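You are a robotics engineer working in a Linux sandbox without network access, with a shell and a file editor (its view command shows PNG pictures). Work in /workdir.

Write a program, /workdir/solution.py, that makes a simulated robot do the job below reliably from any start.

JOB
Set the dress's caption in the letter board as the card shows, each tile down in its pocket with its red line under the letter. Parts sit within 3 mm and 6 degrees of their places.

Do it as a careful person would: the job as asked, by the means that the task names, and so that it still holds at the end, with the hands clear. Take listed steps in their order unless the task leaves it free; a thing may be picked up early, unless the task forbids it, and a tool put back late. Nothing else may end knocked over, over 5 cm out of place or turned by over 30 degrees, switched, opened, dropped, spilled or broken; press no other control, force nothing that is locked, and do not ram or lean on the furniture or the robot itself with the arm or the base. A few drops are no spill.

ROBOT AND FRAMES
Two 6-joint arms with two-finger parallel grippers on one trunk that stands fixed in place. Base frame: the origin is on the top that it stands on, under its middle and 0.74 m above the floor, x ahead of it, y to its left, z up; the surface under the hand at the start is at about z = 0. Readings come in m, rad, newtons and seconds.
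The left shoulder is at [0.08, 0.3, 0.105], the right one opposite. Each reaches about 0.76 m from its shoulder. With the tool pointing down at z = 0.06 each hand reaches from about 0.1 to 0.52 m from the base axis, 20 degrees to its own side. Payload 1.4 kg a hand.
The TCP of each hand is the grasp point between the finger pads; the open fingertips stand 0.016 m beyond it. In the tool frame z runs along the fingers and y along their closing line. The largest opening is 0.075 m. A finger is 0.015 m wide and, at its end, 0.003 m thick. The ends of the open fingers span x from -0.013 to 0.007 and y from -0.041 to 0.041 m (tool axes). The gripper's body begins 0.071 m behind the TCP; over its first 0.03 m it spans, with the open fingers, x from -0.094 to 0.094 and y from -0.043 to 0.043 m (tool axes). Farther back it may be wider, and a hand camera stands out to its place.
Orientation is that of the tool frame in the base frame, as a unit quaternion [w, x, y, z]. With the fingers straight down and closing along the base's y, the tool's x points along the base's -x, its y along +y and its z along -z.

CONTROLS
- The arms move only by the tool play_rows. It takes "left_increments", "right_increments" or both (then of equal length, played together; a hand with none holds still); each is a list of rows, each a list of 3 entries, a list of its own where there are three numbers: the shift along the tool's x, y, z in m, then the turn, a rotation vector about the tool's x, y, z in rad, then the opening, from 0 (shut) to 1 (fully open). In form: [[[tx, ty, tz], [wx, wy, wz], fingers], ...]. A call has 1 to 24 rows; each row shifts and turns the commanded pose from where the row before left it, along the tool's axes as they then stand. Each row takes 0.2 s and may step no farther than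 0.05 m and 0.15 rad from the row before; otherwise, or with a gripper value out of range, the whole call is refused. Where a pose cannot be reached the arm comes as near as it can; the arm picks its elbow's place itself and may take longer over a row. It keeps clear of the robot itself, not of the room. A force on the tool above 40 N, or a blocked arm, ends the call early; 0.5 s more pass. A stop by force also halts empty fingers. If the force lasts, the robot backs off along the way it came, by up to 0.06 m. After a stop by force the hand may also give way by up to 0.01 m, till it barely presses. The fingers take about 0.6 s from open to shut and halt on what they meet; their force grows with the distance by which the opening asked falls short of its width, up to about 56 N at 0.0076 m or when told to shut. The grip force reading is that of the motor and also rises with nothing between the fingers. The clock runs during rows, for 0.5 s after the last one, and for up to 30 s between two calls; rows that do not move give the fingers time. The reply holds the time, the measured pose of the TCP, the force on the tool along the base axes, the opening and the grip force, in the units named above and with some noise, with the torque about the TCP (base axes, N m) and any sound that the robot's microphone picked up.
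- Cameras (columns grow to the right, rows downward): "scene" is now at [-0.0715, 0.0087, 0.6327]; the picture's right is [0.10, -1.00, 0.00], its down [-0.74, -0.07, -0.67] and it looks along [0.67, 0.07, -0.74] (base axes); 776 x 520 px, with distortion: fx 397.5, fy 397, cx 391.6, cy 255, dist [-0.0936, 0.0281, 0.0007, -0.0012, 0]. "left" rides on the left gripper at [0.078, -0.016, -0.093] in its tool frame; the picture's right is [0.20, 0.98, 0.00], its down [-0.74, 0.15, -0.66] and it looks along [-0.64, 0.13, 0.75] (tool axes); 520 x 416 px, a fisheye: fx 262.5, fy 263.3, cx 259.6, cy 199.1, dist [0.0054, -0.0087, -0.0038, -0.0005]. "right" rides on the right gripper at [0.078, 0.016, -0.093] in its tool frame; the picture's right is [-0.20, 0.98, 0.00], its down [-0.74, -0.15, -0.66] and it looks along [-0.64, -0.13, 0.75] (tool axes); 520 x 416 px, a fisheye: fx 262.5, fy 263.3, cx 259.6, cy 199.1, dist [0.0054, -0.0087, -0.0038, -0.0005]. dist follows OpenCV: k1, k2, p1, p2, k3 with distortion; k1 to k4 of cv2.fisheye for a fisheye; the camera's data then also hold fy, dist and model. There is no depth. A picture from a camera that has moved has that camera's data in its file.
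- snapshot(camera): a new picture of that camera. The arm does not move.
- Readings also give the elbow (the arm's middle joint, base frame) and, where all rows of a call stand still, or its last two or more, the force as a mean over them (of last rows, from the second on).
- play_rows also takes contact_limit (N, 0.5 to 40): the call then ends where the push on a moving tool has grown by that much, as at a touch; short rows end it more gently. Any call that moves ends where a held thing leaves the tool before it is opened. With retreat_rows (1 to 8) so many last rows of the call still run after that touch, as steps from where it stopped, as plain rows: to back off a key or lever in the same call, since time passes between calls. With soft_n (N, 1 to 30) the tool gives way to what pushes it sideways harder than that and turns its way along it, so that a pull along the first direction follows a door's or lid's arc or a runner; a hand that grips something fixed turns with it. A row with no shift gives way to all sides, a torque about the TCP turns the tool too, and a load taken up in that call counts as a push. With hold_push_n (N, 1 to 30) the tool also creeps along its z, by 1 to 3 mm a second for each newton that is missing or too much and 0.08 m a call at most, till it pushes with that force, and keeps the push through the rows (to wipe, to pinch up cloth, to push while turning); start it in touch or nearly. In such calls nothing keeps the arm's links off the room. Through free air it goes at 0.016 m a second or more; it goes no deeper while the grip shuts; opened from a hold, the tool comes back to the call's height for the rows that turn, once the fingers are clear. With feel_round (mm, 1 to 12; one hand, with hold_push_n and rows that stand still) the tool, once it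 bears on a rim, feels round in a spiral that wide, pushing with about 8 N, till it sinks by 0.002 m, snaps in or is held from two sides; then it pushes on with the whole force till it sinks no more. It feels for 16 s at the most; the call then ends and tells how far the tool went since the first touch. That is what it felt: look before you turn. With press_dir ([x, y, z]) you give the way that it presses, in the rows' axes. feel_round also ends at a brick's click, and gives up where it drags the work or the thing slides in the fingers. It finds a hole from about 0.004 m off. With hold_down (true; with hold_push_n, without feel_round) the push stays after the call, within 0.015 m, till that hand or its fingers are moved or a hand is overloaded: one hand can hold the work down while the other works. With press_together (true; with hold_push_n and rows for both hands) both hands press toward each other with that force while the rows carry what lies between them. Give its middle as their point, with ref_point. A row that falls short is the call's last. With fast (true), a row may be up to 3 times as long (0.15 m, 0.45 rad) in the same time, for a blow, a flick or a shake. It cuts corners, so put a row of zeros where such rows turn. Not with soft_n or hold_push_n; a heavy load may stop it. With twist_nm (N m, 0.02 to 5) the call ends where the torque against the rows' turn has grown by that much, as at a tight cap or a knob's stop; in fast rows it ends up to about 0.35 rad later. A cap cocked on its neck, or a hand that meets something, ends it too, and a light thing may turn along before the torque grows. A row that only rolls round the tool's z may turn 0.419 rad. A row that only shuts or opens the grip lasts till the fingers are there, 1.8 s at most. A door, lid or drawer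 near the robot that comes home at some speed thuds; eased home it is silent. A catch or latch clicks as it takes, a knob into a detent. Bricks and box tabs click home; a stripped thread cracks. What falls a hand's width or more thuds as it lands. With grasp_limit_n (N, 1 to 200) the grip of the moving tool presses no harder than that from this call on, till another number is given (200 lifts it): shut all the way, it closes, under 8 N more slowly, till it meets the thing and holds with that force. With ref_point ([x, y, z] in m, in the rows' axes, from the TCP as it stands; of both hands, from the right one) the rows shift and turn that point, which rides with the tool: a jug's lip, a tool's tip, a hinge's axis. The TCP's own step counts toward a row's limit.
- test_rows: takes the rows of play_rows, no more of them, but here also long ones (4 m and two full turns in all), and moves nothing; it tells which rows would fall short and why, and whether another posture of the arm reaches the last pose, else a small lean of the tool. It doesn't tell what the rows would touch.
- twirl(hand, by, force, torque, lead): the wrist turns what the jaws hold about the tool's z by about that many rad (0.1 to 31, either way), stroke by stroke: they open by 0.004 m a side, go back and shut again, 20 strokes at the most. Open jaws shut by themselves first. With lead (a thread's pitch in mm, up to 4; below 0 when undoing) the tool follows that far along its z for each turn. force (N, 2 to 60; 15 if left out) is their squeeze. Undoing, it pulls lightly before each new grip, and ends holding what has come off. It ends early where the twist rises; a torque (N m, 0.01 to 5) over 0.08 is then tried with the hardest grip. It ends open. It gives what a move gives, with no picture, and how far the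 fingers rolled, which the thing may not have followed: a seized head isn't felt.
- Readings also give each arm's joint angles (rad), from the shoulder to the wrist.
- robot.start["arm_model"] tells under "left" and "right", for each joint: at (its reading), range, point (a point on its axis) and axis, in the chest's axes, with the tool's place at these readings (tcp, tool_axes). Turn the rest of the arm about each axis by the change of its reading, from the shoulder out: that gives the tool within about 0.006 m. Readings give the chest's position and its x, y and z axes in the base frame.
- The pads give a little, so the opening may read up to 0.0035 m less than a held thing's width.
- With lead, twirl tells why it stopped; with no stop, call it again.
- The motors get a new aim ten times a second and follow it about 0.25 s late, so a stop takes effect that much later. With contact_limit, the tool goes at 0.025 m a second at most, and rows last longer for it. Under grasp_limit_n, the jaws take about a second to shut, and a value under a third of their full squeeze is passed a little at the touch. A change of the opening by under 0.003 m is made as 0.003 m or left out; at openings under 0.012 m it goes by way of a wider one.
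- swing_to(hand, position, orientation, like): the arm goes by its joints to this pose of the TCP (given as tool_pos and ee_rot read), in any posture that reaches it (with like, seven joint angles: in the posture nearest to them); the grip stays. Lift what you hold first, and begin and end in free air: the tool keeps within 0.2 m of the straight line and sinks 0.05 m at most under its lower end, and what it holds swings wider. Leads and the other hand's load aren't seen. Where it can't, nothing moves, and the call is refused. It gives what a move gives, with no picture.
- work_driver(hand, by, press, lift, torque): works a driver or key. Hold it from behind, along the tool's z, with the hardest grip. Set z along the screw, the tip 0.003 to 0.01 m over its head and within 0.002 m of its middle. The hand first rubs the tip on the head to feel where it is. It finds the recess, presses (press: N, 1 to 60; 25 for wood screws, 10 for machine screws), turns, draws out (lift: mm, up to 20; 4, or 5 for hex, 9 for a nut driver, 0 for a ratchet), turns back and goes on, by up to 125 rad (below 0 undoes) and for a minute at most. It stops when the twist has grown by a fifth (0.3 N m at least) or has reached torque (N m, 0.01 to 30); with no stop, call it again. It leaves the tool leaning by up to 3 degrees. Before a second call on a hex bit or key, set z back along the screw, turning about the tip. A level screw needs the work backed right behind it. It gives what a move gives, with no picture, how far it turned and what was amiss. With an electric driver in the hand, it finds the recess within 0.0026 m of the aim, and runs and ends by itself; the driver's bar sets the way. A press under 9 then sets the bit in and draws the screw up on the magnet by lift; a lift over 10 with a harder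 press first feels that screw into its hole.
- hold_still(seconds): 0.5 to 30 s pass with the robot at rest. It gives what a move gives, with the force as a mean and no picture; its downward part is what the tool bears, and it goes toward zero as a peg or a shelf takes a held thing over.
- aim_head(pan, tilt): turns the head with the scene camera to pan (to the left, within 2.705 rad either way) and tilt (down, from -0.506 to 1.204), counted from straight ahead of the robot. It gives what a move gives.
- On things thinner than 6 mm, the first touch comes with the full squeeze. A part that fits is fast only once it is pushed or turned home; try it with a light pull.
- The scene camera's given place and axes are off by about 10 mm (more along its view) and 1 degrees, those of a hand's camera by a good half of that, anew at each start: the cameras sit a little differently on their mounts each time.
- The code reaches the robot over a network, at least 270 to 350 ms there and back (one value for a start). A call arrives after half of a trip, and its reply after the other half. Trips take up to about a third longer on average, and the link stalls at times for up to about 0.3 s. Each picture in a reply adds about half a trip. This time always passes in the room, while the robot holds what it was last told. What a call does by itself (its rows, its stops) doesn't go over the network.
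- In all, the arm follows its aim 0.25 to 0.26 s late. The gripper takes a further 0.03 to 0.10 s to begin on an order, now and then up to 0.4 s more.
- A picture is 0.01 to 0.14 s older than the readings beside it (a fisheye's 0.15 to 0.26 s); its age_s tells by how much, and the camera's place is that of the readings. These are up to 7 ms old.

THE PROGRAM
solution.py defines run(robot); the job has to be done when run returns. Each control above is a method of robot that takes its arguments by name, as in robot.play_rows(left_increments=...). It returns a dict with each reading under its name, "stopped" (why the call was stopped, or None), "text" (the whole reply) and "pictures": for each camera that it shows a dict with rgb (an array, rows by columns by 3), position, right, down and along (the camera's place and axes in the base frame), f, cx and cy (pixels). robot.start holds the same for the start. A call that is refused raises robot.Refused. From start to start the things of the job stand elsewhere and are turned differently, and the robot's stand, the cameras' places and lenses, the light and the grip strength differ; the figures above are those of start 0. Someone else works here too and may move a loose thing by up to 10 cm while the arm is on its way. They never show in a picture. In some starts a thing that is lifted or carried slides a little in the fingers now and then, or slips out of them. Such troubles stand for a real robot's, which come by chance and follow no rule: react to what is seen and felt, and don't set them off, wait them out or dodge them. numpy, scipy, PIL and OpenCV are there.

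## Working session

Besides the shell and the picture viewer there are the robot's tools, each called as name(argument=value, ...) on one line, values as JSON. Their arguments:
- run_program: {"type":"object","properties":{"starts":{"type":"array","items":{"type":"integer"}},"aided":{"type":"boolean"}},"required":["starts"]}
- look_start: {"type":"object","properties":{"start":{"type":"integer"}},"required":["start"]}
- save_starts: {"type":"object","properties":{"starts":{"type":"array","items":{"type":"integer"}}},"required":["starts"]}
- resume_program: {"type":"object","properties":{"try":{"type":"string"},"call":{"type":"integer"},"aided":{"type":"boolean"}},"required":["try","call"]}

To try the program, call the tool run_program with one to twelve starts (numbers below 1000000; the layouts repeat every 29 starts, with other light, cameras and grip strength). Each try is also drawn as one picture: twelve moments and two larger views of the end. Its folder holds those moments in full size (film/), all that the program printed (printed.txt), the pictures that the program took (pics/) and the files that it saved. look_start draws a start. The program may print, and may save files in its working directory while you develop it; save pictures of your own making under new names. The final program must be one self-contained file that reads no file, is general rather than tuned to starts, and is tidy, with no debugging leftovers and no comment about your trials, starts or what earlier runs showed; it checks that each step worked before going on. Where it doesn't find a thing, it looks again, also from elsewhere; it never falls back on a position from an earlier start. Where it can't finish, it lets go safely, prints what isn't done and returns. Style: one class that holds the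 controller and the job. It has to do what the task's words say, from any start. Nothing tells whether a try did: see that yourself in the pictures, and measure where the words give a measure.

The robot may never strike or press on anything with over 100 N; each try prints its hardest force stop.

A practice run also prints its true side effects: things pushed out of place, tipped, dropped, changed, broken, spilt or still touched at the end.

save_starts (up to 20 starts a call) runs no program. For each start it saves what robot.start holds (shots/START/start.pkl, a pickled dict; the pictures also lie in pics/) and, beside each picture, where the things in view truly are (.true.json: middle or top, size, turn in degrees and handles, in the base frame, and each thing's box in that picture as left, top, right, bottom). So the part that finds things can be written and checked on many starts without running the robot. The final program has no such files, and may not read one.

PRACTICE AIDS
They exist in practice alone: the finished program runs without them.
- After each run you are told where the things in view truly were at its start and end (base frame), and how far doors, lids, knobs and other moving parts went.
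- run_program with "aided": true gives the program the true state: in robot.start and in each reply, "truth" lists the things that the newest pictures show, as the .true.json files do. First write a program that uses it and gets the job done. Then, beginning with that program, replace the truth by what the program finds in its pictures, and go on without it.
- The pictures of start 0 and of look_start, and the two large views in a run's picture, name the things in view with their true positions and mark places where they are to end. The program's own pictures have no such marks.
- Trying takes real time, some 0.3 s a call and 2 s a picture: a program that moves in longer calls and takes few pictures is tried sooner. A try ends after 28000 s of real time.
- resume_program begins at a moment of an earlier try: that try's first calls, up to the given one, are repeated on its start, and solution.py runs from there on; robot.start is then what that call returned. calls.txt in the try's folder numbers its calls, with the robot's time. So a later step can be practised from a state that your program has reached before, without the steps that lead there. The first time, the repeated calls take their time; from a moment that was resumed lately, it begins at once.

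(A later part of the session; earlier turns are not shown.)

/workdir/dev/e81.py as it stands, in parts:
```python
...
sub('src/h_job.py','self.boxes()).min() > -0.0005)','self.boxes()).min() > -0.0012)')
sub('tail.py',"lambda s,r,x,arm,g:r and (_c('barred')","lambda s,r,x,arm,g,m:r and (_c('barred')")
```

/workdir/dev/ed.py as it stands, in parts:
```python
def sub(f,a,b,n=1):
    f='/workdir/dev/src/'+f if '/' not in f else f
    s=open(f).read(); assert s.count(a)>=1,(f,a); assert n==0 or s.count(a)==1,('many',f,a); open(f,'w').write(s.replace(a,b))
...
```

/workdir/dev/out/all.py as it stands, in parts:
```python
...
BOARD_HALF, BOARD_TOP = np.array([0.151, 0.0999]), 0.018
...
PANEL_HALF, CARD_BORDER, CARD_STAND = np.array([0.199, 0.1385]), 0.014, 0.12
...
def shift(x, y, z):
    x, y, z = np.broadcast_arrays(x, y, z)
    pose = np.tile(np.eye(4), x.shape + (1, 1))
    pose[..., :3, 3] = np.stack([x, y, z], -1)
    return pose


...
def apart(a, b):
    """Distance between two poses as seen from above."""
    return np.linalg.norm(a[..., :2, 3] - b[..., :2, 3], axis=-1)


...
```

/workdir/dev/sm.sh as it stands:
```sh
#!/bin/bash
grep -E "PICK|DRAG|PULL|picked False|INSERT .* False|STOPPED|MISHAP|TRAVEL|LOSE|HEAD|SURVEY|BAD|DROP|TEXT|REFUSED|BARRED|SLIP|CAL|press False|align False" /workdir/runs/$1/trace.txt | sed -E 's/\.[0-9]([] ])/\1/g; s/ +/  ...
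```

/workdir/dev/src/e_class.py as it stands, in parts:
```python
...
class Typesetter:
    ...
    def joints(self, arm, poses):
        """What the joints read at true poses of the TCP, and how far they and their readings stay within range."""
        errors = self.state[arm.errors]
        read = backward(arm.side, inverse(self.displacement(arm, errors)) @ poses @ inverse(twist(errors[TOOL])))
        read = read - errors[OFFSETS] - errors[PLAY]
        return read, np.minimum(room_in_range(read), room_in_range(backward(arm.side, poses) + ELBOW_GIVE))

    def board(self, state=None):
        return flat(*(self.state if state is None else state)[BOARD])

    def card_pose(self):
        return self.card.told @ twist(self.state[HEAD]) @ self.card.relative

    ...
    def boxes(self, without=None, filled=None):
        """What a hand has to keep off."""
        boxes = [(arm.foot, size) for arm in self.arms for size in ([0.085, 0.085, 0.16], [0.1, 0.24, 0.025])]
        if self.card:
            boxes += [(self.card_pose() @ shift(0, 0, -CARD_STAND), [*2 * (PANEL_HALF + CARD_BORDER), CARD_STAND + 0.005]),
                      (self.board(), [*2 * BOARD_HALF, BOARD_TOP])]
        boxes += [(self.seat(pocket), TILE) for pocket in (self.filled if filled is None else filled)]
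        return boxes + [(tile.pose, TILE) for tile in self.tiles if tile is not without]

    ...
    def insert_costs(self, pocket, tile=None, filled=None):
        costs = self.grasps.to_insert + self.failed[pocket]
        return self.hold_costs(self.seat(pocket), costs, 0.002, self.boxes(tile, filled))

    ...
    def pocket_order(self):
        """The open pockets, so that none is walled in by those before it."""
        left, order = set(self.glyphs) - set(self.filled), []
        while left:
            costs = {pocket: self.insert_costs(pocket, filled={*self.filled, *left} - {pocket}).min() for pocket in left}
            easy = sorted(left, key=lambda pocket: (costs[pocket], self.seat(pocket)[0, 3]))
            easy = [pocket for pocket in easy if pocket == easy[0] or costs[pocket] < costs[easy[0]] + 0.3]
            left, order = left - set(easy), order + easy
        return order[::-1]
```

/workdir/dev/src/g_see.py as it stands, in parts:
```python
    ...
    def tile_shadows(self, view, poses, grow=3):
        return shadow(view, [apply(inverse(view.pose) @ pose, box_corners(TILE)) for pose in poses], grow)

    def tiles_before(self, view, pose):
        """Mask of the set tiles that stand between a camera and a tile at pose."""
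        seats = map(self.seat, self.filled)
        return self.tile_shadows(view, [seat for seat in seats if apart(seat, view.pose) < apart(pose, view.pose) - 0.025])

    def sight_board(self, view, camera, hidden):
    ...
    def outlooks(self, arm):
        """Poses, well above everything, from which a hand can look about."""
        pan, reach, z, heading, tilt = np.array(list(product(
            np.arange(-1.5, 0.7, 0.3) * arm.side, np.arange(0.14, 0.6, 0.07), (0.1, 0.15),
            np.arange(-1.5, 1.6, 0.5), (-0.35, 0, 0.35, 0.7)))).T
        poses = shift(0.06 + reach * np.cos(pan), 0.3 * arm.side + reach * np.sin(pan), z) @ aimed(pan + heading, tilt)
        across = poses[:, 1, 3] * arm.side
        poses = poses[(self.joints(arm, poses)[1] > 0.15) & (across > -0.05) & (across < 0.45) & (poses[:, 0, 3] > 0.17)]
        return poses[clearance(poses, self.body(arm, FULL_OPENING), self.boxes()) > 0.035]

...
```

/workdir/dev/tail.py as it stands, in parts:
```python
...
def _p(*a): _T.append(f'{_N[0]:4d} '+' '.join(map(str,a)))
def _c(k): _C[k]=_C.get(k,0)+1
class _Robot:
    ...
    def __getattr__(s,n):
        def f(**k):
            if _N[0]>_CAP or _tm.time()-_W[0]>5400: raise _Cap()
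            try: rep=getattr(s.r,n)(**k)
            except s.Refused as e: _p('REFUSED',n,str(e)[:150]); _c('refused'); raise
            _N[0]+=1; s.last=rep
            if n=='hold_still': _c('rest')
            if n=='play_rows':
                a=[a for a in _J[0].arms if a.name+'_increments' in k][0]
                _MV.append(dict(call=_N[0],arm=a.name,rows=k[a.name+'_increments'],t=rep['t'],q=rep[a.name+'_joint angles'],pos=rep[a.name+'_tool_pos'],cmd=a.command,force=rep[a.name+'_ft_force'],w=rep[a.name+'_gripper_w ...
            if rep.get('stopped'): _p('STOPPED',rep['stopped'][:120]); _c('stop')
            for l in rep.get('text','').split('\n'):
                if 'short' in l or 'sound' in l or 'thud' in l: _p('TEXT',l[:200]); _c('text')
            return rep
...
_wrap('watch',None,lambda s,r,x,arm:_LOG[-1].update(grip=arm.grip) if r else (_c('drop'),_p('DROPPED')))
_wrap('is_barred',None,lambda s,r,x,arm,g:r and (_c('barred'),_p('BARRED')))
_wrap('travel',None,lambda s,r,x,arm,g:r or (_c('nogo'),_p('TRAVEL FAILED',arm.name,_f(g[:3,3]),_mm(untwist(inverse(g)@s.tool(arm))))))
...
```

```bash
cd /workdir/dev; cat src/b_geom.py
```

```text
# ---------------------------------------------------------------- poses and kinematics

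def shift(x, y, z):
    x, y, z = np.broadcast_arrays(x, y, z)
    pose = np.tile(np.eye(4), x.shape + (1, 1))
    pose[..., :3, 3] = np.stack([x, y, z], -1)
    return pose


def turn(axis, angle):
    angle = np.asarray(angle, float)
    i, j = {"x": (1, 2), "y": (2, 0), "z": (0, 1)}[axis]
    pose = np.tile(np.eye(4), angle.shape + (1, 1))
    pose[..., i, i] = pose[..., j, j] = np.cos(angle)
    pose[..., j, i] = np.sin(angle)
    pose[..., i, j] = -np.sin(angle)
    return pose


def flat(x, y, yaw, z=0.0):
    return shift(x, y, z) @ turn("z", yaw)


def twist(vectors):
    """The pose for a shift and a rotation vector."""
    vectors = np.asarray(vectors, float)
    pose = shift(*vectors[..., :3].T)
    pose[..., :3, :3] = Rotation.from_rotvec(vectors[..., 3:]).as_matrix()
    return pose


def untwist(pose):
    return np.concatenate([pose[:3, 3], Rotation.from_matrix(pose[:3, :3]).as_rotvec()])


def inverse(pose):
    return np.linalg.inv(pose)


def apply(pose, points):
    return points @ np.swapaxes(pose[..., :3, :3], -1, -2) + pose[..., None, :3, 3]


def yaw_of(pose):
    return np.arctan2(pose[..., 1, 0], pose[..., 0, 0])


def lean_of(pose):
    return np.arccos(np.clip(pose[..., 2, 2], -1, 1))


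def levelled(pose, z=0.0):
    return flat(pose[0, 3], pose[1, 3], yaw_of(pose), z)


def apart(a, b):
    """Distance between two poses as seen from above."""
    return np.linalg.norm(a[..., :2, 3] - b[..., :2, 3], axis=-1)


def forward(side, q):
    """Pose of the TCP at the joint angles q."""
    q = np.moveaxis(np.asarray(q, float), -1, 0)
    return (flat(0.06, 0.3 * side, q[0], 0.105) @ shift(0.02, 0, 0) @ turn("y", q[1])
            @ shift(0, 0, UPPER_ARM) @ turn("y", q[2] - np.pi / 2)
            @ shift(FOREARM[0], 0, FOREARM[1]) @ turn("y", q[3]) @ shift(WRIST, 0, 0)
            @ turn("z", q[4]) @ turn("x", q[5]) @ shift(*HAND) @ turn("y", np.pi / 2))


def backward(side, pose):
    """Joint angles for a pose of the TCP; out of reach, the elbow comes out straight."""
    wrist = pose @ (turn("y", -np.pi / 2) @ shift(*-np.array(HAND)))
    x, y, z = np.moveaxis(wrist[..., :3, 3] - [0.06, 0.3 * side, 0.105], -1, 0)
    pan = np.arctan2(y, x)
    m = turn("z", -pan) @ wrist
    pitch = np.arctan2(-m[..., 2, 0], m[..., 0, 0])
    out, up = np.hypot(x, y) - 0.02 - WRIST * np.cos(pitch), z + WRIST * np.sin(pitch)
    span, fore = np.hypot(out, up), np.hypot(*FOREARM)
    bend = np.arccos(np.clip((span ** 2 - UPPER_ARM ** 2 - fore ** 2) / (2 * UPPER_ARM * fore), -1, 1))
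    shoulder = np.arctan2(out, up) - np.arctan2(fore * np.sin(bend), UPPER_ARM + fore * np.cos(bend))
    elbow = bend + np.arctan2(FOREARM[1], FOREARM[0])
    return np.stack([pan, shoulder, elbow, pitch - shoulder - elbow + np.pi / 2,
                     np.arcsin(np.clip(m[..., 1, 0], -1, 1)), np.arctan2(-m[..., 1, 2], m[..., 1, 1])], -1)


def room_in_range(q):
    return np.minimum(q - JOINT_RANGE[:, 0], JOINT_RANGE[:, 1] - q).min(-1)


def kept_in_range(q):
    """The joint angles brought into their range; too straight an elbow draws the hand back, not down."""
    lacking = np.maximum(JOINT_RANGE[2, 0] - q[..., 2:3], 0)
    return np.clip(q + lacking * [0, -0.49, 1, -0.51, 0, 0], *JOINT_RANGE.T)


def aimed(heading, tilt, roll=0.0):
    """Orientation of a hand whose fingers point down, tilted toward the heading, away from its camera."""
    return turn("z", heading) @ turn("y", np.pi - np.asarray(tilt)) @ turn("z", roll)


def box_corners(size):
    return np.array([[x, y, z] for x in (-0.5, 0.5) for y in (-0.5, 0.5) for z in (0, 1)]) * size


# ---------------------------------------------------------------- grasps and clearance

def hand_points():
    """Points on a shut hand, how they part as it opens, and the distance each is to keep."""
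    points = []
    for z in (0.016, 0.011, 0.005, -0.002, -0.01, -0.02, -0.03, -0.045, -0.06):
        back = np.interp(-z, (-0.016, 0.01, 0.045, 0.06), (-0.006, -0.028, -0.068, -0.095))
        front, thick = 0.007 + 0.1 * (0.016 - z), 0.003 + 0.27 * (0.016 - z)
        points += [[x, jaw * y, z, jaw / 2] for jaw in (1, -1) for y in (0, thick)
                   for x in np.linspace(back, front, 3 if z > 0 else 5)]
    points += [[x, y, z, 0] for x in np.linspace(-0.095, 0.01, 5) for y in (-0.045, 0, 0.045)
               for z in (-0.062, -0.09)]
    points += [[radius * np.cos(angle) - 0.044, radius * np.sin(angle), z, 0] for angle in np.arange(8) * np.pi / 4
               for z, radius in [(-0.13, 0.035), (-0.18, 0.05), (-0.24, 0.055)]]
    points = np.array(points)
    return points[:, :3], np.outer(points[:, 3], [0, 1, 0])


def camera_points(side):
    """Points on the camera of a hand and on its bracket."""
    case = (box_corners([0.024, 0.024, 0.024]) - [0, 0, 0.012]) @ turn("y", -0.72)[:3, :3].T
    bracket = [[x, y, -0.095] for x in (0.03, 0.06) for y in (-0.025, 0.025)]
    return np.concatenate([case + [0.087, -0.018 * side, -0.1035], bracket])


def distance_to(box, points):
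    pose, size = box
    return (np.abs(apply(inverse(pose), points) - [0, 0, size[2] / 2]) - np.asarray(size) / 2).max(-1)


def clearance(poses, points, boxes):
    """How far points that ride on poses stay off the table and off boxes, beyond a margin."""
    placed = apply(poses, points)
    gap = placed[..., 2].copy()
    for box in boxes:
        near = distance_to(box, poses[:, :3, 3]) < 0.2
        gap[near] = np.minimum(gap[near], distance_to(box, placed[near]))
    return (gap - 0.025 * np.linalg.norm(points, axis=-1)).min(-1)


def grasp_table():
    """Ways to hold a tile: the tool's pose in the tile's frame, the width gripped, and their costs.

    Square grasps can set a tile in a pocket.  Askew ones reach farther, and only fetch it.
    """
    square = product([*range(-40, 45, 5), 43, 46, 49], [0], [0], (0, 0.005, 0.01, 0.014))
    askew = product((40, 45, 49, 53, 57), range(-30, 31, 10), (-24, -16, -8, 0, 8, 16, 24), (0.005, 0.01, 0.014))
    outline = np.column_stack([rectangle(TILE[:2] / 2, (9, 9), 1)[0], np.full(36, TILE[2] - 0.004)])
    rows = []
    for (*angles, short), quarter in product([*square, *askew], range(4)):
        tilt, skew, roll = np.radians(angles)
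        height = TIP_HEIGHT + 0.016 * np.cos(tilt) + 0.007 * abs(np.sin(tilt))
        pose = (turn("z", quarter * np.pi / 2) @ flat(-short, 0, skew)
                @ shift(-0.008 * np.sin(tilt), 0, height) @ aimed(0, tilt, roll))
        spanned = apply(inverse(pose), outline)
        width = 2 * np.abs(spanned[spanned[:, 2] < 0.021, 1]).max()
        off_square = np.arccos(min(abs(pose[1 - quarter % 2, 1]), 1))
        if short <= TILE[quarter % 2] / 2 - 0.0045 and off_square < 0.55 and width < 0.06:
            to_pick = 0.6 * tilt ** 2 + 40 * short + 2 * off_square + 3 * abs(roll)
            to_insert = np.inf if skew or roll else 3 * abs(tilt) ** 3 + (abs(tilt) > EDGE_ON) + 0.2 * (quarter % 2)
            rows.append((pose, width, quarter, to_pick, to_insert))
    return Record(**dict(zip(("pose", "width", "quarter", "to_pick", "to_insert"), map(np.array, zip(*rows)))))


def squared(grip):
    """A tile's pose in the tool frame once the shutting fingers have centred and squared it."""
    axis = grip[:3, np.argmax(np.abs(grip[1, :3]))]
    middle = (grip @ shift(0, 0, TILE[2] / 2))[:3, 3]
    rotation = Rotation.align_vectors([0, np.sign(axis[1]), 0], axis)[0].as_rotvec()
    return shift(*middle * [1, 0, 1]) @ twist([0, 0, 0, *rotation]) @ shift(*-middle) @ grip
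```

```bash
cd /workdir/dev; cat > e82.py <<'EOF'
from ed import *
sub('./tail.py',"lambda s,r,x,arm,g:r and (_c('barred')","lambda s,r,x,arm,g,m:r and (_c('barred')")
sub('./tail.py',"            if n=='hold_still': _c('rest')\n","            if n=='hold_still': _c('rest')\n            if n=='test_rows': _p('test',repr(rep['text'][:130]))\n")
sub('e_class.py','''            boxes += [(self.card_pose() @ shift(0, 0, -CARD_STAND), [*2 * (PANEL_HALF + CARD_BORDER), CARD_STAND + 0.005]),
                      (self.board(), [*2 * BOARD_HALF, BOARD_TOP])]
''','''            stand = self.card_pose() @ shift(0, 0, -CARD_STAND), [*2 * (PANEL_HALF + CARD_BORDER), CARD_STAND + 0.005]
            boxes += [stand, (self.board(), [*2 * BOARD_HALF, BOARD_TOP])]
''')
sub('e_class.py','''            costs = {pocket: self.insert_costs(pocket, filled={*self.filled, *left} - {pocket}).min() for pocket in left}
''','''            filled = {*self.filled, *left}
            costs = {pocket: self.insert_costs(pocket, filled=filled - {pocket}).min() for pocket in left}
''')
sub('g_see.py','''        seats = map(self.seat, self.filled)
        return self.tile_shadows(view, [seat for seat in seats if apart(seat, view.pose) < apart(pose, view.pose) - 0.025])
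''','''        seats, limit = map(self.seat, self.filled), apart(pose, view.pose) - 0.025
        return self.tile_shadows(view, [seat for seat in seats if apart(seat, view.pose) < limit])
''')
sub('g_see.py','''        across = poses[:, 1, 3] * arm.side
        poses = poses[(self.joints(arm, poses)[1] > 0.15) & (across > -0.05) & (across < 0.45) & (poses[:, 0, 3] > 0.17)]
''','''        ahead, across = poses[:, 0, 3], poses[:, 1, 3] * arm.side
        poses = poses[(self.joints(arm, poses)[1] > 0.15) & (across > -0.05) & (across < 0.45) & (ahead > 0.17)]
''')
EOF
python e82.py; ./build.sh; awk 'length>120{print FILENAME":"FNR": "length}' src/*.py; python -c "
print([(s,s%29) for s in range(203,240)])"; cp -r src src_ctx8
```

```text
1787 ../solution.py
[(203, 0), (204, 1), (205, 2), (206, 3), (207, 4), (208, 5), (209, 6), (210, 7), (211, 8), (212, 9), (213, 10), (214, 11), (215, 12), (216, 13), (217, 14), (218, 15), (219, 16), (220, 17), (221, 18), (222, 19), (223, 20), (224, 21), (225, 22), (226, 23), (227, 24), (228, 25), (229, 26), (230, 27), (231, 28), (232, 0), (233, 1), (234, 2), (235, 3), (236, 4), (237, 5), (238, 6), (239, 7)]
```

run_program(starts=[211,203,204,206,209,210,212,213,214,216,217,219])

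```text
start 211: the program ran to its end; ended at 1713 s after 746 calls; force stops 0; side effects: none; picture: runs/040_start211/film.png
truly, at the start (base frame, m): letter board middle [0.548, 0.051, 0.01], turned 94.0 degrees; letter tile middle [0.279, 0.274, 0.01], turned -179.0 degrees; letter tile middle [0.523, -0.25, 0.01], turned 179.0 degrees; letter tile middle [0.542, -0.183, 0.01], turned 105.0 degrees; letter tile middle [0.424, 0.263, 0.01], turned 141.0 degrees; letter tile middle [0.323, 0.074, 0.01], turned 7.0 degrees; letter tile middle [0.289, 0.135, 0.01], turned -97.0 degrees; letter tile middle [0.37, 0.369, 0.01], turned 164.0 degrees; letter tile middle [0.377, -0.053, 0.01], turned -25.0 degrees; letter tile middle [0.213, 0.281, 0.01], turned -38.0 degrees; letter tile middle [0.477, 0.332, 0.01], turned 82.0 degrees; letter tile middle [0.706, -0.269, 0.01], turned 158.0 degrees; letter tile middle [0.247, -0.227, 0.01], turned 172.0 degrees; letter tile middle [0.41, -0.311, 0.01], turned 119.0 degrees; letter tile middle [0.256, -0.114, 0.01], turned 64.0 degrees; letter tile middle [0.496, 0.416, 0.01], turned 138.0 degrees
truly, at the end (base frame, m): letter board middle [0.548, 0.051, 0.01], turned 94.0 degrees; letter tile middle [0.508, -0.078, 0.022], turned 94.0 degrees; letter tile middle [0.505, -0.036, 0.022], turned 94.0 degrees; letter tile middle [0.502, 0.005, 0.022], turned 94.0 degrees; letter tile middle [0.499, 0.047, 0.022], turned 94.0 degrees; letter tile middle [0.562, 0.01, 0.022], turned 94.0 degrees; letter tile middle [0.492, 0.131, 0.022], turned 95.0 degrees; letter tile middle [0.568, -0.074, 0.022], turned 94.0 degrees; letter tile middle [0.564, -0.032, 0.022], turned 95.0 degrees;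 letter tile middle [0.496, 0.089, 0.022], turned 95.0 degrees; letter tile middle [0.558, 0.051, 0.022], turned 95.0 degrees; letter tile middle [0.555, 0.093, 0.022], turned 95.0 degrees; letter tile middle [0.628, -0.07, 0.022], turned 94.0 degrees; letter tile middle [0.624, -0.028, 0.022], turned 95.0 degrees; letter tile middle [0.622, 0.013, 0.022], turned 94.0 degrees; letter tile middle [0.615, 0.098, 0.022], turned 95.0 degrees
filled 17 calls 746 cpu 87 wall 1224 {'head': 1, 'survey': 1, 'pick': 23, 'in': 17, 'down': 6, 'lose': 1, 'nopick': 1, 'rest': 2, 'inspect': 1}

start 203: the program ran to its end; ended at 2151 s after 956 calls; force stops 0; side effects: none; picture: runs/040_start203/film.png
truly, at the start (base frame, m): letter board middle [0.48, 0.0, 0.01], turned -90.0 degrees; letter tile middle [0.317, 0.064, 0.01], turned -92.0 degrees; letter tile middle [0.467, -0.334, 0.01], turned 106.0 degrees; letter tile middle [0.428, -0.226, 0.01], turned 10.0 degrees; letter tile middle [0.442, 0.334, 0.01], turned 153.0 degrees; letter tile middle [0.445, -0.398, 0.01], turned -42.0 degrees; letter tile middle [0.422, 0.428, 0.01], turned -55.0 degrees; letter tile middle [0.27, 0.154, 0.01], turned 35.0 degrees; letter tile middle [0.327, -0.011, 0.01], turned 143.0 degrees; letter tile middle [0.483, 0.266, 0.01], turned -24.0 degrees; letter tile middle [0.418, 0.202, 0.01], turned 124.0 degrees; letter tile middle [0.615, -0.286, 0.01], turned -35.0 degrees; letter tile middle [0.576, -0.375, 0.01], turned -124.0 degrees; letter tile middle [0.536, -0.278, 0.01], turned -11.0 degrees; letter tile middle [0.261, -0.254, 0.01], turned -78.0 degrees; letter tile middle [0.644, 0.111, 0.01], turned -12.0 degrees
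truly, at the end (base frame, m): letter board middle [0.48, 0.0, 0.01], turned -90.0 degrees; letter tile middle [0.53, -0.001, 0.022], turned -90.0 degrees; letter tile middle [0.53, -0.042, 0.022], turned -90.0 degrees; letter tile middle [0.53, 0.042, 0.022], turned -91.0 degrees; letter tile middle [0.531, 0.126, 0.022], turned -90.0 degrees; letter tile middle [0.531, 0.084, 0.022], turned -90.0 degrees; letter tile middle [0.53, -0.084, 0.022], turned -90.0 degrees; letter tile middle [0.47, 0.125, 0.022], turned -90.0 degrees; letter tile middle [0.471, 0.085, 0.022], turned -90.0 degrees; letter tile middle [0.47, 0.042, 0.022], turned -90.0 degrees; letter tile middle [0.47, 0.0, 0.022], turned -90.0 degrees; letter tile middle [0.47, -0.043, 0.022], turned -90.0 degrees; letter tile middle [0.411, 0.126, 0.022], turned -90.0 degrees; letter tile middle [0.41, 0.084, 0.022], turned -90.0 degrees; letter tile middle [0.41, 0.042, 0.022], turned -90.0 degrees; letter tile middle [0.566, 0.045, 0.035], turned -10.0 degrees
Not done: no tile is set in row 3, place 5.
filled 16 calls 956 cpu 115 wall 1597 {'head': 3, 'survey': 4, 'pick': 22, 'in': 16, 'down': 5, 'rest': 9, 'nopick': 1, 'stop': 1, 'mishap': 1, 'nogo': 1, 'unfit': 1, 'lose': 1, 'drop': 1, 'notin': 1}

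start 204: the program ran to its end; ended at 1394 s after 636 calls; force stops 0; side effects: none; picture: runs/040_start204/film.png
truly, at the start (base frame, m): letter board middle [0.426, 0.054, 0.01], turned -91.0 degrees; letter tile middle [0.316, 0.28, 0.01], turned -175.0 degrees; letter tile middle [0.266, -0.041, 0.01], turned 126.0 degrees; letter tile middle [0.335, -0.145, 0.01], turned 89.0 degrees; letter tile middle [0.214, 0.181, 0.01], turned -108.0 degrees; letter tile middle [0.519, -0.172, 0.01], turned 103.0 degrees; letter tile middle [0.361, 0.384, 0.01], turned -24.0 degrees; letter tile middle [0.212, 0.059, 0.01], turned 16.0 degrees; letter tile middle [0.458, 0.411, 0.01], turned -131.0 degrees; letter tile middle [0.534, 0.244, 0.01], turned -169.0 degrees; letter tile middle [0.566, 0.032, 0.01], turned -32.0 degrees; letter tile middle [0.179, -0.37, 0.01], turned 167.0 degrees; letter tile middle [0.519, -0.237, 0.01], turned -69.0 degrees; letter tile middle [0.572, -0.077, 0.01], turned -92.0 degrees; letter tile middle [0.508, 0.305, 0.01], turned -61.0 degrees; letter tile middle [0.322, -0.29, 0.01], turned -115.0 degrees
truly, at the end (base frame, m): letter board middle [0.426, 0.054, 0.01], turned -91.0 degrees; letter tile middle [0.477, 0.179, 0.022], turned -89.0 degrees; letter tile middle [0.475, 0.012, 0.022], turned -91.0 degrees; letter tile middle [0.477, 0.095, 0.022], turned -90.0 degrees; letter tile middle [0.476, 0.054, 0.022], turned -89.0 degrees; letter tile middle [0.416, 0.096, 0.022], turned -91.0 degrees; letter tile middle [0.475, -0.031, 0.022], turned -90.0 degrees; letter tile middle [0.417, 0.18, 0.022], turned -89.0 degrees; letter tile middle [0.417, 0.138, 0.022], turned -90.0 degrees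; letter tile middle [0.477, 0.138, 0.022], turned -90.0 degrees; letter tile middle [0.416, 0.054, 0.022], turned -90.0 degrees; letter tile middle [0.416, 0.012, 0.022], turned -91.0 degrees; letter tile middle [0.357, 0.181, 0.022], turned -90.0 degrees; letter tile middle [0.356, 0.097, 0.022], turned -91.0 degrees; letter tile middle [0.356, 0.139, 0.022], turned -91.0 degrees; letter tile middle [0.355, 0.012, 0.022], turned -90.0 degrees
filled 17 calls 636 cpu 79 wall 1018 {'head': 1, 'survey': 2, 'pick': 20, 'in': 17, 'down': 3, 'lose': 1, 'nopick': 1, 'inspect': 1}

start 206: the program ran to its end; ended at 1456 s after 674 calls; force stops 0; side effects: none; picture: runs/040_start206/film.png
truly, at the start (base frame, m): letter board middle [0.308, -0.075, 0.01], turned -164.0 degrees; letter tile middle [0.616, 0.18, 0.01], turned 85.0 degrees; letter tile middle [0.58, -0.245, 0.01], turned 44.0 degrees; letter tile middle [0.653, 0.028, 0.01], turned 76.0 degrees; letter tile middle [0.241, 0.339, 0.01], turned -75.0 degrees; letter tile middle [0.534, 0.078, 0.01], turned -174.0 degrees; letter tile middle [0.465, 0.29, 0.01], turned -137.0 degrees; letter tile middle [0.236, 0.226, 0.01], turned 102.0 degrees; letter tile middle [0.5, 0.137, 0.01], turned -161.0 degrees; letter tile middle [0.62, 0.339, 0.01], turned 100.0 degrees; letter tile middle [0.387, 0.331, 0.01], turned 104.0 degrees; letter tile middle [0.5, -0.257, 0.01], turned -149.0 degrees; letter tile middle [0.43, -0.314, 0.01], turned 162.0 degrees; letter tile middle [0.614, -0.065, 0.01], turned -111.0 degrees; letter tile middle [0.337, -0.362, 0.01], turned 143.0 degrees; letter tile middle [0.307, 0.11, 0.01], turned 144.0 degrees
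truly, at the end (base frame, m): letter board middle [0.308, -0.075, 0.01], turned -164.0 degrees; letter tile middle [0.322, -0.123, 0.022], turned -164.0 degrees; letter tile middle [0.402, -0.1, 0.022], turned -163.0 degrees; letter tile middle [0.362, -0.112, 0.022], turned -164.0 degrees; letter tile middle [0.443, -0.088, 0.022], turned -163.0 degrees; letter tile middle [0.282, -0.135, 0.022], turned -164.0 degrees; letter tile middle [0.241, -0.147, 0.022], turned -164.0 degrees; letter tile middle [0.426, -0.031, 0.022], turned -164.0 degrees; letter tile middle [0.385, -0.043, 0.022], turned -164.0 degrees; letter tile middle [0.345, -0.055, 0.022], turned -164.0 degrees; letter tile middle [0.305, -0.066, 0.022], turned -164.0 degrees; letter tile middle [0.265, -0.077, 0.022], turned -164.0 degrees; letter tile middle [0.41, 0.027, 0.022], turned -164.0 degrees; letter tile middle [0.328, 0.004, 0.022], turned -163.0 degrees; letter tile middle [0.369, 0.015, 0.022], turned -163.0 degrees; letter tile middle [0.248, -0.02, 0.022], turned -164.0 degrees
filled 17 calls 674 cpu 74 wall 1034 {'head': 1, 'survey': 1, 'pick': 21, 'rest': 2, 'in': 17, 'lose': 1, 'nopick': 1, 'unfit': 1, 'down': 4, 'inspect': 1}

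start 209: the program ran to its end; ended at 1896 s after 813 calls; force stops 0; side effects: none; picture: runs/040_start209/film.png
truly, at the start (base frame, m): letter board middle [0.523, 0.002, 0.01], turned -94.0 degrees; letter tile middle [0.412, 0.406, 0.01], turned -122.0 degrees; letter tile middle [0.622, -0.22, 0.01], turned 26.0 degrees; letter tile middle [0.433, -0.227, 0.01], turned -83.0 degrees; letter tile middle [0.351, 0.202, 0.01], turned 124.0 degrees; letter tile middle [0.421, -0.3, 0.01], turned -164.0 degrees; letter tile middle [0.188, 0.238, 0.01], turned 122.0 degrees; letter tile middle [0.496, 0.229, 0.01], turned 133.0 degrees; letter tile middle [0.476, 0.312, 0.01], turned -73.0 degrees; letter tile middle [0.568, 0.248, 0.01], turned 116.0 degrees; letter tile middle [0.307, 0.052, 0.01], turned -108.0 degrees; letter tile middle [0.381, -0.367, 0.01], turned -174.0 degrees; letter tile middle [0.561, -0.381, 0.01], turned -152.0 degrees; letter tile middle [0.544, -0.205, 0.01], turned 142.0 degrees; letter tile middle [0.267, -0.279, 0.01], turned 135.0 degrees; letter tile middle [0.265, 0.181, 0.01], turned -102.0 degrees
truly, at the end (base frame, m): letter board middle [0.523, 0.002, 0.01], turned -94.0 degrees; letter tile middle [0.572, -0.001, 0.022], turned -94.0 degrees; letter tile middle [0.516, 0.045, 0.022], turned -94.0 degrees; letter tile middle [0.576, 0.041, 0.022], turned -94.0 degrees; letter tile middle [0.581, 0.124, 0.022], turned -94.0 degrees; letter tile middle [0.57, -0.043, 0.022], turned -93.0 degrees; letter tile middle [0.568, -0.085, 0.022], turned -94.0 degrees; letter tile middle [0.521, 0.128, 0.022], turned -94.0 degrees; letter tile middle [0.518, 0.086, 0.022], turned -94.0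 degrees; letter tile middle [0.579, 0.082, 0.022], turned -94.0 degrees; letter tile middle [0.513, 0.003, 0.022], turned -94.0 degrees; letter tile middle [0.51, -0.039, 0.022], turned -94.0 degrees; letter tile middle [0.462, 0.132, 0.022], turned -94.0 degrees; letter tile middle [0.459, 0.09, 0.022], turned -94.0 degrees; letter tile middle [0.455, 0.049, 0.022], turned -94.0 degrees; letter tile middle [0.451, -0.035, 0.022], turned -94.0 degrees
filled 17 calls 813 cpu 116 wall 1418 {'head': 9, 'lose': 2, 'survey': 2, 'pick': 24, 'in': 17, 'down': 7, 'nopick': 4, 'text': 1, 'barred': 1, 'inspect': 1}

start 210: the program ran to its end; ended at 1518 s after 700 calls; force stops 0; side effects: none; picture: runs/040_start210/film.png
truly, at the start (base frame, m): letter board middle [0.47, 0.01, 0.01], turned -90.0 degrees; letter tile middle [0.52, 0.296, 0.01], turned -140.0 degrees; letter tile middle [0.232, -0.191, 0.01], turned 124.0 degrees; letter tile middle [0.284, -0.408, 0.01], turned -60.0 degrees; letter tile middle [0.471, 0.379, 0.01], turned 76.0 degrees; letter tile middle [0.394, -0.376, 0.01], turned -115.0 degrees; letter tile middle [0.324, 0.31, 0.01], turned 39.0 degrees; letter tile middle [0.629, -0.02, 0.01], turned 108.0 degrees; letter tile middle [0.516, 0.219, 0.01], turned -142.0 degrees; letter tile middle [0.285, 0.215, 0.01], turned -118.0 degrees; letter tile middle [0.229, 0.406, 0.01], turned -22.0 degrees; letter tile middle [0.577, -0.267, 0.01], turned -162.0 degrees; letter tile middle [0.467, -0.18, 0.01], turned -122.0 degrees; letter tile middle [0.233, -0.03, 0.01], turned 107.0 degrees; letter tile middle [0.508, -0.359, 0.01], turned -122.0 degrees; letter tile middle [0.687, 0.293, 0.01], turned -77.0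 degrees
truly, at the end (base frame, m): letter board middle [0.47, 0.01, 0.01], turned -90.0 degrees; letter tile middle [0.52, 0.137, 0.022], turned -89.0 degrees; letter tile middle [0.52, -0.032, 0.022], turned -90.0 degrees; letter tile middle [0.52, 0.053, 0.022], turned -89.0 degrees; letter tile middle [0.521, 0.01, 0.022], turned -90.0 degrees; letter tile middle [0.461, 0.053, 0.022], turned -90.0 degrees; letter tile middle [0.52, -0.074, 0.022], turned -90.0 degrees; letter tile middle [0.46, 0.137, 0.022], turned -89.0 degrees; letter tile middle [0.459, 0.094, 0.022], turned -89.0 degrees; letter tile middle [0.52, 0.095, 0.022], turned -90.0 degrees; letter tile middle [0.46, 0.01, 0.022], turned -89.0 degrees; letter tile middle [0.461, -0.032, 0.022], turned -90.0 degrees; letter tile middle [0.4, 0.135, 0.022], turned -90.0 degrees; letter tile middle [0.4, 0.052, 0.022], turned -89.0 degrees; letter tile middle [0.4, 0.094, 0.022], turned -90.0 degrees; letter tile middle [0.401, -0.032, 0.022], turned -90.0 degrees
filled 17 calls 700 cpu 85 wall 1078 {'head': 1, 'survey': 1, 'unfit': 1, 'pick': 22, 'down': 5, 'in': 17, 'noalign': 1, 'notin': 1, 'lose': 1, 'nopick': 1, 'rest': 1, 'inspect': 1}

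start 212: the program ran to its end; ended at 1588 s after 673 calls; force stops 0; side effects: none; picture: runs/040_start212/film.png
truly, at the start (base frame, m): letter board middle [0.515, -0.011, 0.01], turned -88.0 degrees; letter tile middle [0.621, 0.188, 0.01], turned -59.0 degrees; letter tile middle [0.508, -0.236, 0.01], turned -179.0 degrees; letter tile middle [0.553, -0.312, 0.01], turned 135.0 degrees; letter tile middle [0.26, 0.383, 0.01], turned 129.0 degrees; letter tile middle [0.348, -0.226, 0.01], turned -60.0 degrees; letter tile middle [0.731, 0.337, 0.01], turned -150.0 degrees; letter tile middle [0.563, 0.404, 0.01], turned -60.0 degrees; letter tile middle [0.359, 0.018, 0.01], turned -57.0 degrees; letter tile middle [0.641, 0.32, 0.01], turned -45.0 degrees; letter tile middle [0.394, 0.201, 0.01], turned 49.0 degrees; letter tile middle [0.404, -0.366, 0.01], turned -7.0 degrees; letter tile middle [0.373, -0.166, 0.01], turned -163.0 degrees; letter tile middle [0.509, -0.389, 0.01], turned -109.0 degrees; letter tile middle [0.354, -0.075, 0.01], turned -111.0 degrees; letter tile middle [0.299, 0.196, 0.01], turned -48.0 degrees
truly, at the end (base frame, m): letter board middle [0.515, -0.011, 0.01], turned -88.0 degrees; letter tile middle [0.561, 0.117, 0.022], turned -88.0 degrees; letter tile middle [0.504, 0.031, 0.022], turned -87.0 degrees; letter tile middle [0.563, 0.033, 0.022], turned -89.0 degrees; letter tile middle [0.565, -0.009, 0.022], turned -88.0 degrees; letter tile middle [0.567, -0.051, 0.022], turned -87.0 degrees; letter tile middle [0.568, -0.093, 0.022], turned -88.0 degrees; letter tile middle [0.501, 0.115, 0.022], turned -88.0 degrees; letter tile middle [0.502, 0.073, 0.022], turned -88.0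 degrees; letter tile middle [0.562, 0.075, 0.022], turned -88.0 degrees; letter tile middle [0.507, -0.053, 0.022], turned -88.0 degrees; letter tile middle [0.505, -0.012, 0.022], turned -88.0 degrees; letter tile middle [0.441, 0.112, 0.022], turned -89.0 degrees; letter tile middle [0.443, 0.071, 0.022], turned -87.0 degrees; letter tile middle [0.444, 0.029, 0.022], turned -88.0 degrees; letter tile middle [0.447, -0.055, 0.022], turned -88.0 degrees
filled 17 calls 673 cpu 104 wall 1146 {'head': 1, 'survey': 2, 'pick': 21, 'rest': 2, 'in': 17, 'lose': 1, 'nopick': 1, 'down': 4, 'inspect': 1}

start 213: the program ran to its end; ended at 1484 s after 681 calls; force stops 0; side effects: none; picture: runs/040_start213/film.png
truly, at the start (base frame, m): letter board middle [0.424, -0.031, 0.01], turned -94.0 degrees; letter tile middle [0.188, 0.273, 0.01], turned -160.0 degrees; letter tile middle [0.262, -0.177, 0.01], turned -18.0 degrees; letter tile middle [0.443, -0.291, 0.01], turned -115.0 degrees; letter tile middle [0.578, 0.023, 0.01], turned 112.0 degrees; letter tile middle [0.184, -0.032, 0.01], turned 52.0 degrees; letter tile middle [0.42, 0.244, 0.01], turned 162.0 degrees; letter tile middle [0.201, 0.131, 0.01], turned 105.0 degrees; letter tile middle [0.263, 0.362, 0.01], turned 66.0 degrees; letter tile middle [0.478, 0.166, 0.01], turned -168.0 degrees; letter tile middle [0.354, 0.18, 0.01], turned 10.0 degrees; letter tile middle [0.226, -0.377, 0.01], turned -27.0 degrees; letter tile middle [0.212, -0.11, 0.01], turned -27.0 degrees; letter tile middle [0.607, -0.335, 0.01], turned 163.0 degrees; letter tile middle [0.144, -0.133, 0.01], turned 171.0 degrees; letter tile middle [0.582, 0.34, 0.01], turned -151.0 degrees
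truly, at the end (base frame, m): letter board middle [0.424, -0.031, 0.01], turned -94.0 degrees; letter tile middle [0.474, -0.035, 0.022], turned -93.0 degrees; letter tile middle [0.472, -0.076, 0.022], turned -93.0 degrees; letter tile middle [0.477, 0.007, 0.022], turned -93.0 degrees; letter tile middle [0.482, 0.091, 0.022], turned -93.0 degrees; letter tile middle [0.479, 0.05, 0.022], turned -93.0 degrees; letter tile middle [0.469, -0.118, 0.022], turned -93.0 degrees; letter tile middle [0.421, 0.095, 0.022], turned -93.0 degrees; letter tile middle [0.419, 0.053, 0.022], turned -93.0 degrees; letter tile middle [0.416, 0.011, 0.022], turned -94.0 degrees; letter tile middle [0.413, -0.031, 0.022], turned -93.0 degrees; letter tile middle [0.412, -0.073, 0.022], turned -94.0 degrees; letter tile middle [0.362, 0.098, 0.022], turned -93.0 degrees; letter tile middle [0.359, 0.057, 0.022], turned -93.0 degrees; letter tile middle [0.356, 0.015, 0.022], turned -93.0 degrees; letter tile middle [0.352, -0.069, 0.022], turned -94.0 degrees
filled 17 calls 681 cpu 81 wall 1076 {'head': 1, 'rest': 1, 'survey': 1, 'pick': 20, 'in': 17, 'down': 3, 'inspect': 1}

start 214: the program ran to its end; ended at 1820 s after 801 calls; force stops 0; side effects: none; picture: runs/040_start214/film.png
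truly, at the start (base frame, m): letter board middle [0.466, 0.051, 0.01], turned -96.0 degrees; letter tile middle [0.277, 0.185, 0.01], turned -46.0 degrees; letter tile middle [0.528, -0.169, 0.01], turned 176.0 degrees; letter tile middle [0.637, -0.144, 0.01], turned -176.0 degrees; letter tile middle [0.486, 0.324, 0.01], turned 5.0 degrees; letter tile middle [0.29, 0.104, 0.01], turned 24.0 degrees; letter tile middle [0.412, 0.391, 0.01], turned -173.0 degrees; letter tile middle [0.41, 0.266, 0.01], turned -122.0 degrees; letter tile middle [0.18, 0.199, 0.01], turned 179.0 degrees; letter tile middle [0.63, -0.043, 0.01], turned 76.0 degrees; letter tile middle [0.631, 0.165, 0.01], turned -161.0 degrees; letter tile middle [0.389, -0.284, 0.01], turned 28.0 degrees; letter tile middle [0.561, -0.268, 0.01], turned -120.0 degrees; letter tile middle [0.17, -0.058, 0.01], turned 16.0 degrees; letter tile middle [0.393, -0.357, 0.01], turned -97.0 degrees; letter tile middle [0.301, 0.34, 0.01], turned 24.0 degrees
truly, at the end (base frame, m): letter board middle [0.466, 0.05, 0.01], turned -95.0 degrees; letter tile middle [0.516, 0.045, 0.022], turned -95.0 degrees; letter tile middle [0.523, 0.13, 0.022], turned -96.0 degrees; letter tile middle [0.52, 0.088, 0.022], turned -95.0 degrees; letter tile middle [0.527, 0.171, 0.022], turned -95.0 degrees; letter tile middle [0.512, 0.004, 0.022], turned -95.0 degrees; letter tile middle [0.508, -0.038, 0.022], turned -95.0 degrees; letter tile middle [0.468, 0.177, 0.022], turned -95.0 degrees; letter tile middle [0.464, 0.135, 0.022], turned -95.0 degrees; letter tile middle [0.46, 0.093, 0.022], turned -95.0 degrees; letter tile middle [0.456, 0.051, 0.022], turned -95.0 degrees; letter tile middle [0.451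, 0.009, 0.022], turned -96.0 degrees; letter tile middle [0.408, 0.182, 0.022], turned -95.0 degrees; letter tile middle [0.404, 0.14, 0.022], turned -95.0 degrees; letter tile middle [0.4, 0.098, 0.022], turned -96.0 degrees; letter tile middle [0.393, 0.015, 0.022], turned -95.0 degrees
filled 17 calls 801 cpu 103 wall 1426 {'head': 3, 'survey': 2, 'lose': 1, 'nopick': 1, 'pick': 24, 'down': 7, 'in': 17, 'unfit': 2, 'nopress': 3, 'notin': 1, 'inspect': 1}

start 216: the program ran to its end; ended at 1431 s after 681 calls; force stops 0; side effects: none; picture: runs/040_start216/film.png
truly, at the start (base frame, m): letter board middle [0.417, -0.025, 0.01], turned 4.0 degrees; letter tile middle [0.46, 0.136, 0.01], turned 118.0 degrees; letter tile middle [0.423, -0.249, 0.01], turned 41.0 degrees; letter tile middle [0.533, -0.207, 0.01], turned 149.0 degrees; letter tile middle [0.27, 0.18, 0.01], turned -21.0 degrees; letter tile middle [0.459, -0.316, 0.01], turned 25.0 degrees; letter tile middle [0.43, 0.246, 0.01], turned 7.0 degrees; letter tile middle [0.62, 0.089, 0.01], turned -129.0 degrees; letter tile middle [0.208, 0.233, 0.01], turned -144.0 degrees; letter tile middle [0.681, 0.217, 0.01], turned 22.0 degrees; letter tile middle [0.508, 0.362, 0.01], turned -20.0 degrees; letter tile middle [0.271, -0.23, 0.01], turned 4.0 degrees; letter tile middle [0.535, -0.466, 0.01], turned 62.0 degrees; letter tile middle [0.582, -0.295, 0.01], turned 68.0 degrees; letter tile middle [0.215, -0.434, 0.01], turned 135.0 degrees; letter tile middle [0.241, 0.347, 0.01], turned 51.0 degrees
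truly, at the end (base frame, m): letter board middle [0.417, -0.026, 0.01], turned 4.0 degrees; letter tile middle [0.288, 0.016, 0.022], turned 4.0 degrees; letter tile middle [0.455, 0.027, 0.022], turned 5.0 degrees; letter tile middle [0.372, 0.021, 0.022], turned 5.0 degrees; letter tile middle [0.413, 0.025, 0.022], turned 4.0 degrees; letter tile middle [0.376, -0.038, 0.022], turned 4.0 degrees; letter tile middle [0.497, 0.03, 0.022], turned 4.0 degrees; letter tile middle [0.292, -0.044, 0.022], turned 4.0 degrees; letter tile middle [0.334, -0.041, 0.022], turned 4.0 degrees; letter tile middle [0.33, 0.019, 0.022], turned 4.0 degrees; letter tile middle [0.417, -0.035, 0.022], turned 4.0 degrees; letter tile middle [0.459, -0.032, 0.022], turned 5.0 degrees; letter tile middle [0.297, -0.104, 0.022], turned 4.0 degrees; letter tile middle [0.338, -0.102, 0.022], turned 5.0 degrees; letter tile middle [0.38, -0.098, 0.022], turned 4.0 degrees; letter tile middle [0.463, -0.092, 0.022], turned 3.0 degrees
filled 17 calls 681 cpu 79 wall 1068 {'head': 2, 'survey': 1, 'pick': 22, 'down': 5, 'in': 17, 'inspect': 1}

start 217: the program ran to its end; ended at 1589 s after 725 calls; force stops 0; side effects: none; picture: runs/040_start217/film.png
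truly, at the start (base frame, m): letter board middle [0.481, -0.016, 0.01], turned -89.0 degrees; letter tile middle [0.506, 0.349, 0.01], turned 98.0 degrees; letter tile middle [0.229, -0.121, 0.01], turned 33.0 degrees; letter tile middle [0.633, -0.08, 0.01], turned -87.0 degrees; letter tile middle [0.601, 0.318, 0.01], turned 124.0 degrees; letter tile middle [0.422, -0.227, 0.01], turned 62.0 degrees; letter tile middle [0.195, 0.208, 0.01], turned 144.0 degrees; letter tile middle [0.281, 0.282, 0.01], turned -116.0 degrees; letter tile middle [0.314, -0.095, 0.01], turned -163.0 degrees; letter tile middle [0.664, 0.194, 0.01], turned 114.0 degrees; letter tile middle [0.418, 0.29, 0.01], turned -70.0 degrees; letter tile middle [0.538, -0.249, 0.01], turned 78.0 degrees; letter tile middle [0.312, -0.317, 0.01], turned -4.0 degrees; letter tile middle [0.617, -0.23, 0.01], turned -24.0 degrees; letter tile middle [0.338, -0.224, 0.01], turned -63.0 degrees; letter tile middle [0.298, 0.368, 0.01], turned -174.0 degrees
truly, at the end (base frame, m): letter board middle [0.482, -0.016, 0.01], turned -89.0 degrees; letter tile middle [0.532, -0.015, 0.022], turned -89.0 degrees; letter tile middle [0.532, -0.057, 0.022], turned -90.0 degrees; letter tile middle [0.531, 0.027, 0.022], turned -89.0 degrees; letter tile middle [0.53, 0.11, 0.022], turned -89.0 degrees; letter tile middle [0.531, 0.069, 0.022], turned -89.0 degrees; letter tile middle [0.532, -0.1, 0.022], turned -90.0 degrees; letter tile middle [0.47, 0.11, 0.022], turned -89.0 degrees; letter tile middle [0.471, 0.068, 0.022], turned -89.0 degrees; letter tile middle [0.471, 0.025, 0.022], turned -89.0 degrees; letter tile middle [0.472, -0.016, 0.022], turned -89.0 degrees; letter tile middle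 [0.472, -0.058, 0.022], turned -89.0 degrees; letter tile middle [0.41, 0.11, 0.022], turned -89.0 degrees; letter tile middle [0.41, 0.067, 0.022], turned -89.0 degrees; letter tile middle [0.411, 0.025, 0.022], turned -89.0 degrees; letter tile middle [0.411, -0.058, 0.022], turned -89.0 degrees
filled 17 calls 725 cpu 86 wall 1122 {'head': 1, 'survey': 1, 'pick': 24, 'down': 7, 'in': 17, 'stop': 1, 'mishap': 1, 'nogo': 1, 'unfit': 1, 'rest': 1, 'lose': 1, 'drop': 1, 'inspect': 1}

start 219: the program ran to its end; ended at 1765 s after 778 calls; force stops 0; side effects: none; picture: runs/040_start219/film.png
truly, at the start (base frame, m): letter board middle [0.543, -0.016, 0.01], turned -178.0 degrees; letter tile middle [0.314, 0.334, 0.01], turned -105.0 degrees; letter tile middle [0.596, -0.383, 0.01], turned -131.0 degrees; letter tile middle [0.282, -0.211, 0.01], turned 115.0 degrees; letter tile middle [0.473, 0.35, 0.01], turned -107.0 degrees; letter tile middle [0.531, -0.361, 0.01], turned 30.0 degrees; letter tile middle [0.447, 0.143, 0.01], turned 161.0 degrees; letter tile middle [0.308, -0.018, 0.01], turned 117.0 degrees; letter tile middle [0.769, 0.309, 0.01], turned -172.0 degrees; letter tile middle [0.277, 0.214, 0.01], turned -167.0 degrees; letter tile middle [0.292, 0.148, 0.01], turned -109.0 degrees; letter tile middle [0.664, -0.285, 0.01], turned 76.0 degrees; letter tile middle [0.399, -0.197, 0.01], turned -140.0 degrees; letter tile middle [0.523, -0.26, 0.01], turned 143.0 degrees; letter tile middle [0.479, -0.196, 0.01], turned 175.0 degrees; letter tile middle [0.472, 0.263, 0.01], turned -27.0 degrees
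truly, at the end (base frame, m): letter board middle [0.521, -0.013, 0.01], turned -178.0 degrees; letter tile middle [0.649, -0.059, 0.022], turned -178.0 degrees; letter tile middle [0.606, -0.061, 0.022], turned -178.0 degrees; letter tile middle [0.565, -0.062, 0.022], turned -178.0 degrees; letter tile middle [0.522, -0.064, 0.022], turned -178.0 degrees; letter tile middle [0.48, -0.064, 0.022], turned -178.0 degrees; letter tile middle [0.438, -0.066, 0.022], turned -178.0 degrees; letter tile middle [0.646, 0.002, 0.022], turned -178.0 degrees; letter tile middle [0.604, 0.0, 0.022], turned -178.0 degrees; letter tile middle [0.562, -0.002, 0.022], turned -179.0 degrees; letter tile middle [0.52, -0.004, 0.022], turned -178.0 degrees; letter tile middle [0.478, -0.005, 0.022], turned -178.0 degrees; letter tile middle [0.644, 0.061, 0.022], turned -178.0 degrees; letter tile middle [0.561, 0.059, 0.022], turned -178.0 degrees; letter tile middle [0.603, 0.059, 0.022], turned -178.0 degrees; letter tile middle [0.476, 0.056, 0.022], turned -178.0 degrees
filled 17 calls 778 cpu 124 wall 1356 {'head': 5, 'survey': 1, 'pull': 1, 'drag': 1, 'lose': 1, 'pick': 22, 'in': 17, 'down': 5, 'rest': 1, 'inspect': 1}
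```

```bash
cd /workdir/dev; ./sm.sh 040_start203 150 | tail -32; ls ../runs/040_start203 ../runs/040_start203/film
```

```text
 174 PICK L [325 -85 0] left q2 tilt-15 -> 2 cost 0.3
 206 PICK S [421 199 -0] left q2 tilt0 -> [415 215] cost 1.3
 229 HEAD board [482 -0 -90] 17
 229 PICK S [414 216 -2] left q0 tilt20 -> 10 cost 0.2
 254 PICK T [423 427 -0] left q0 tilt0 -> [325 95] cost 1.5
 272 PICK T [324 95 -0] right q0 tilt-15 -> 5 cost 0.2
 297 PICK E [484 267 -0] left q0 tilt15 -> 9 cost 0.1
 305 picked False 0.0585 
 310 HEAD board [482 -0 -90] 17
 310 PICK E [484 265 -0] left q1 tilt15 -> 9 cost 0.3
 333 PICK S [ 613 -288 -0] right q1 tilt35 -> 11 cost 1.6
 371 PICK V [444 334 -1] left q2 tilt-5 -> 0 cost 0.3
 397 PICK E [ 445 -400 -0] right q0 tilt0 -> [325 -85] cost 1.4
 419 PICK E [324 -83 0] left q2 tilt-15 -> 1 cost 0.1
 458 PICK R [328 -10 -0] left q1 tilt10 -> 8 cost 0.3
 480 PICK 5 [ 261 -255 -0] right q2 tilt15 -> 16 cost 0.1
 508 PICK U [648 105 1] left q0 tilt35 -> 18 cost 1.4
 527 STOPPED stopped in row 12 (left hand): the held thing left the tool; the commanded pose is now the measured one
 528 MISHAP
 528 TRAVEL FAILED left [412 -25 71] [ 54 131 -39 -25 4 -38]
 530 LOSE U [554 32 44]
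 531 DROPPED
 531 INSERT 18 False
 572 SURVEY 41 5 of 6 5:0.98(532,-280,-2) £:0.99(576,-377,-0) D:0.99(271,154,1) 6:0.98(369,321,-1) 2:0.98(281,-155,1)
 572 PICK 2 [ 280 -154 1] right q2 tilt0 -> 19 cost 0.0
 598 PICK D [270 154 0] left q2 tilt-5 -> 7 cost 0.0
 624 PICK 6 [368 320 -0] left q1 tilt0 -> [325 65] cost 1.3
 643 PICK 6 [324 65 -1] right q2 tilt-5 -> 20 cost 0.0
 669 PICK £ [ 575 -377 -0] right q2 tilt35 -> 14 cost 0.9
 691 PICK 5 [ 537 -282 -2] right q1 tilt25 -> 15 cost 0.6
 835 SURVEY 112 0 of 1 
 953 SURVEY 118 0 of 1 
../runs/040_start203:
calls.txt
film
film.png
log.pkl
moves.pkl
pics
printed.txt
solution.py
trace.txt

../runs/040_start203/film:
00_0s.png
01_53s.png
02_114s.png
03_203s.png
04_325s.png
05_507s.png
06_768s.png
07_950s.png
08_1171s.png
09_1442s.png
10_1775s.png
11_2151s.png
```

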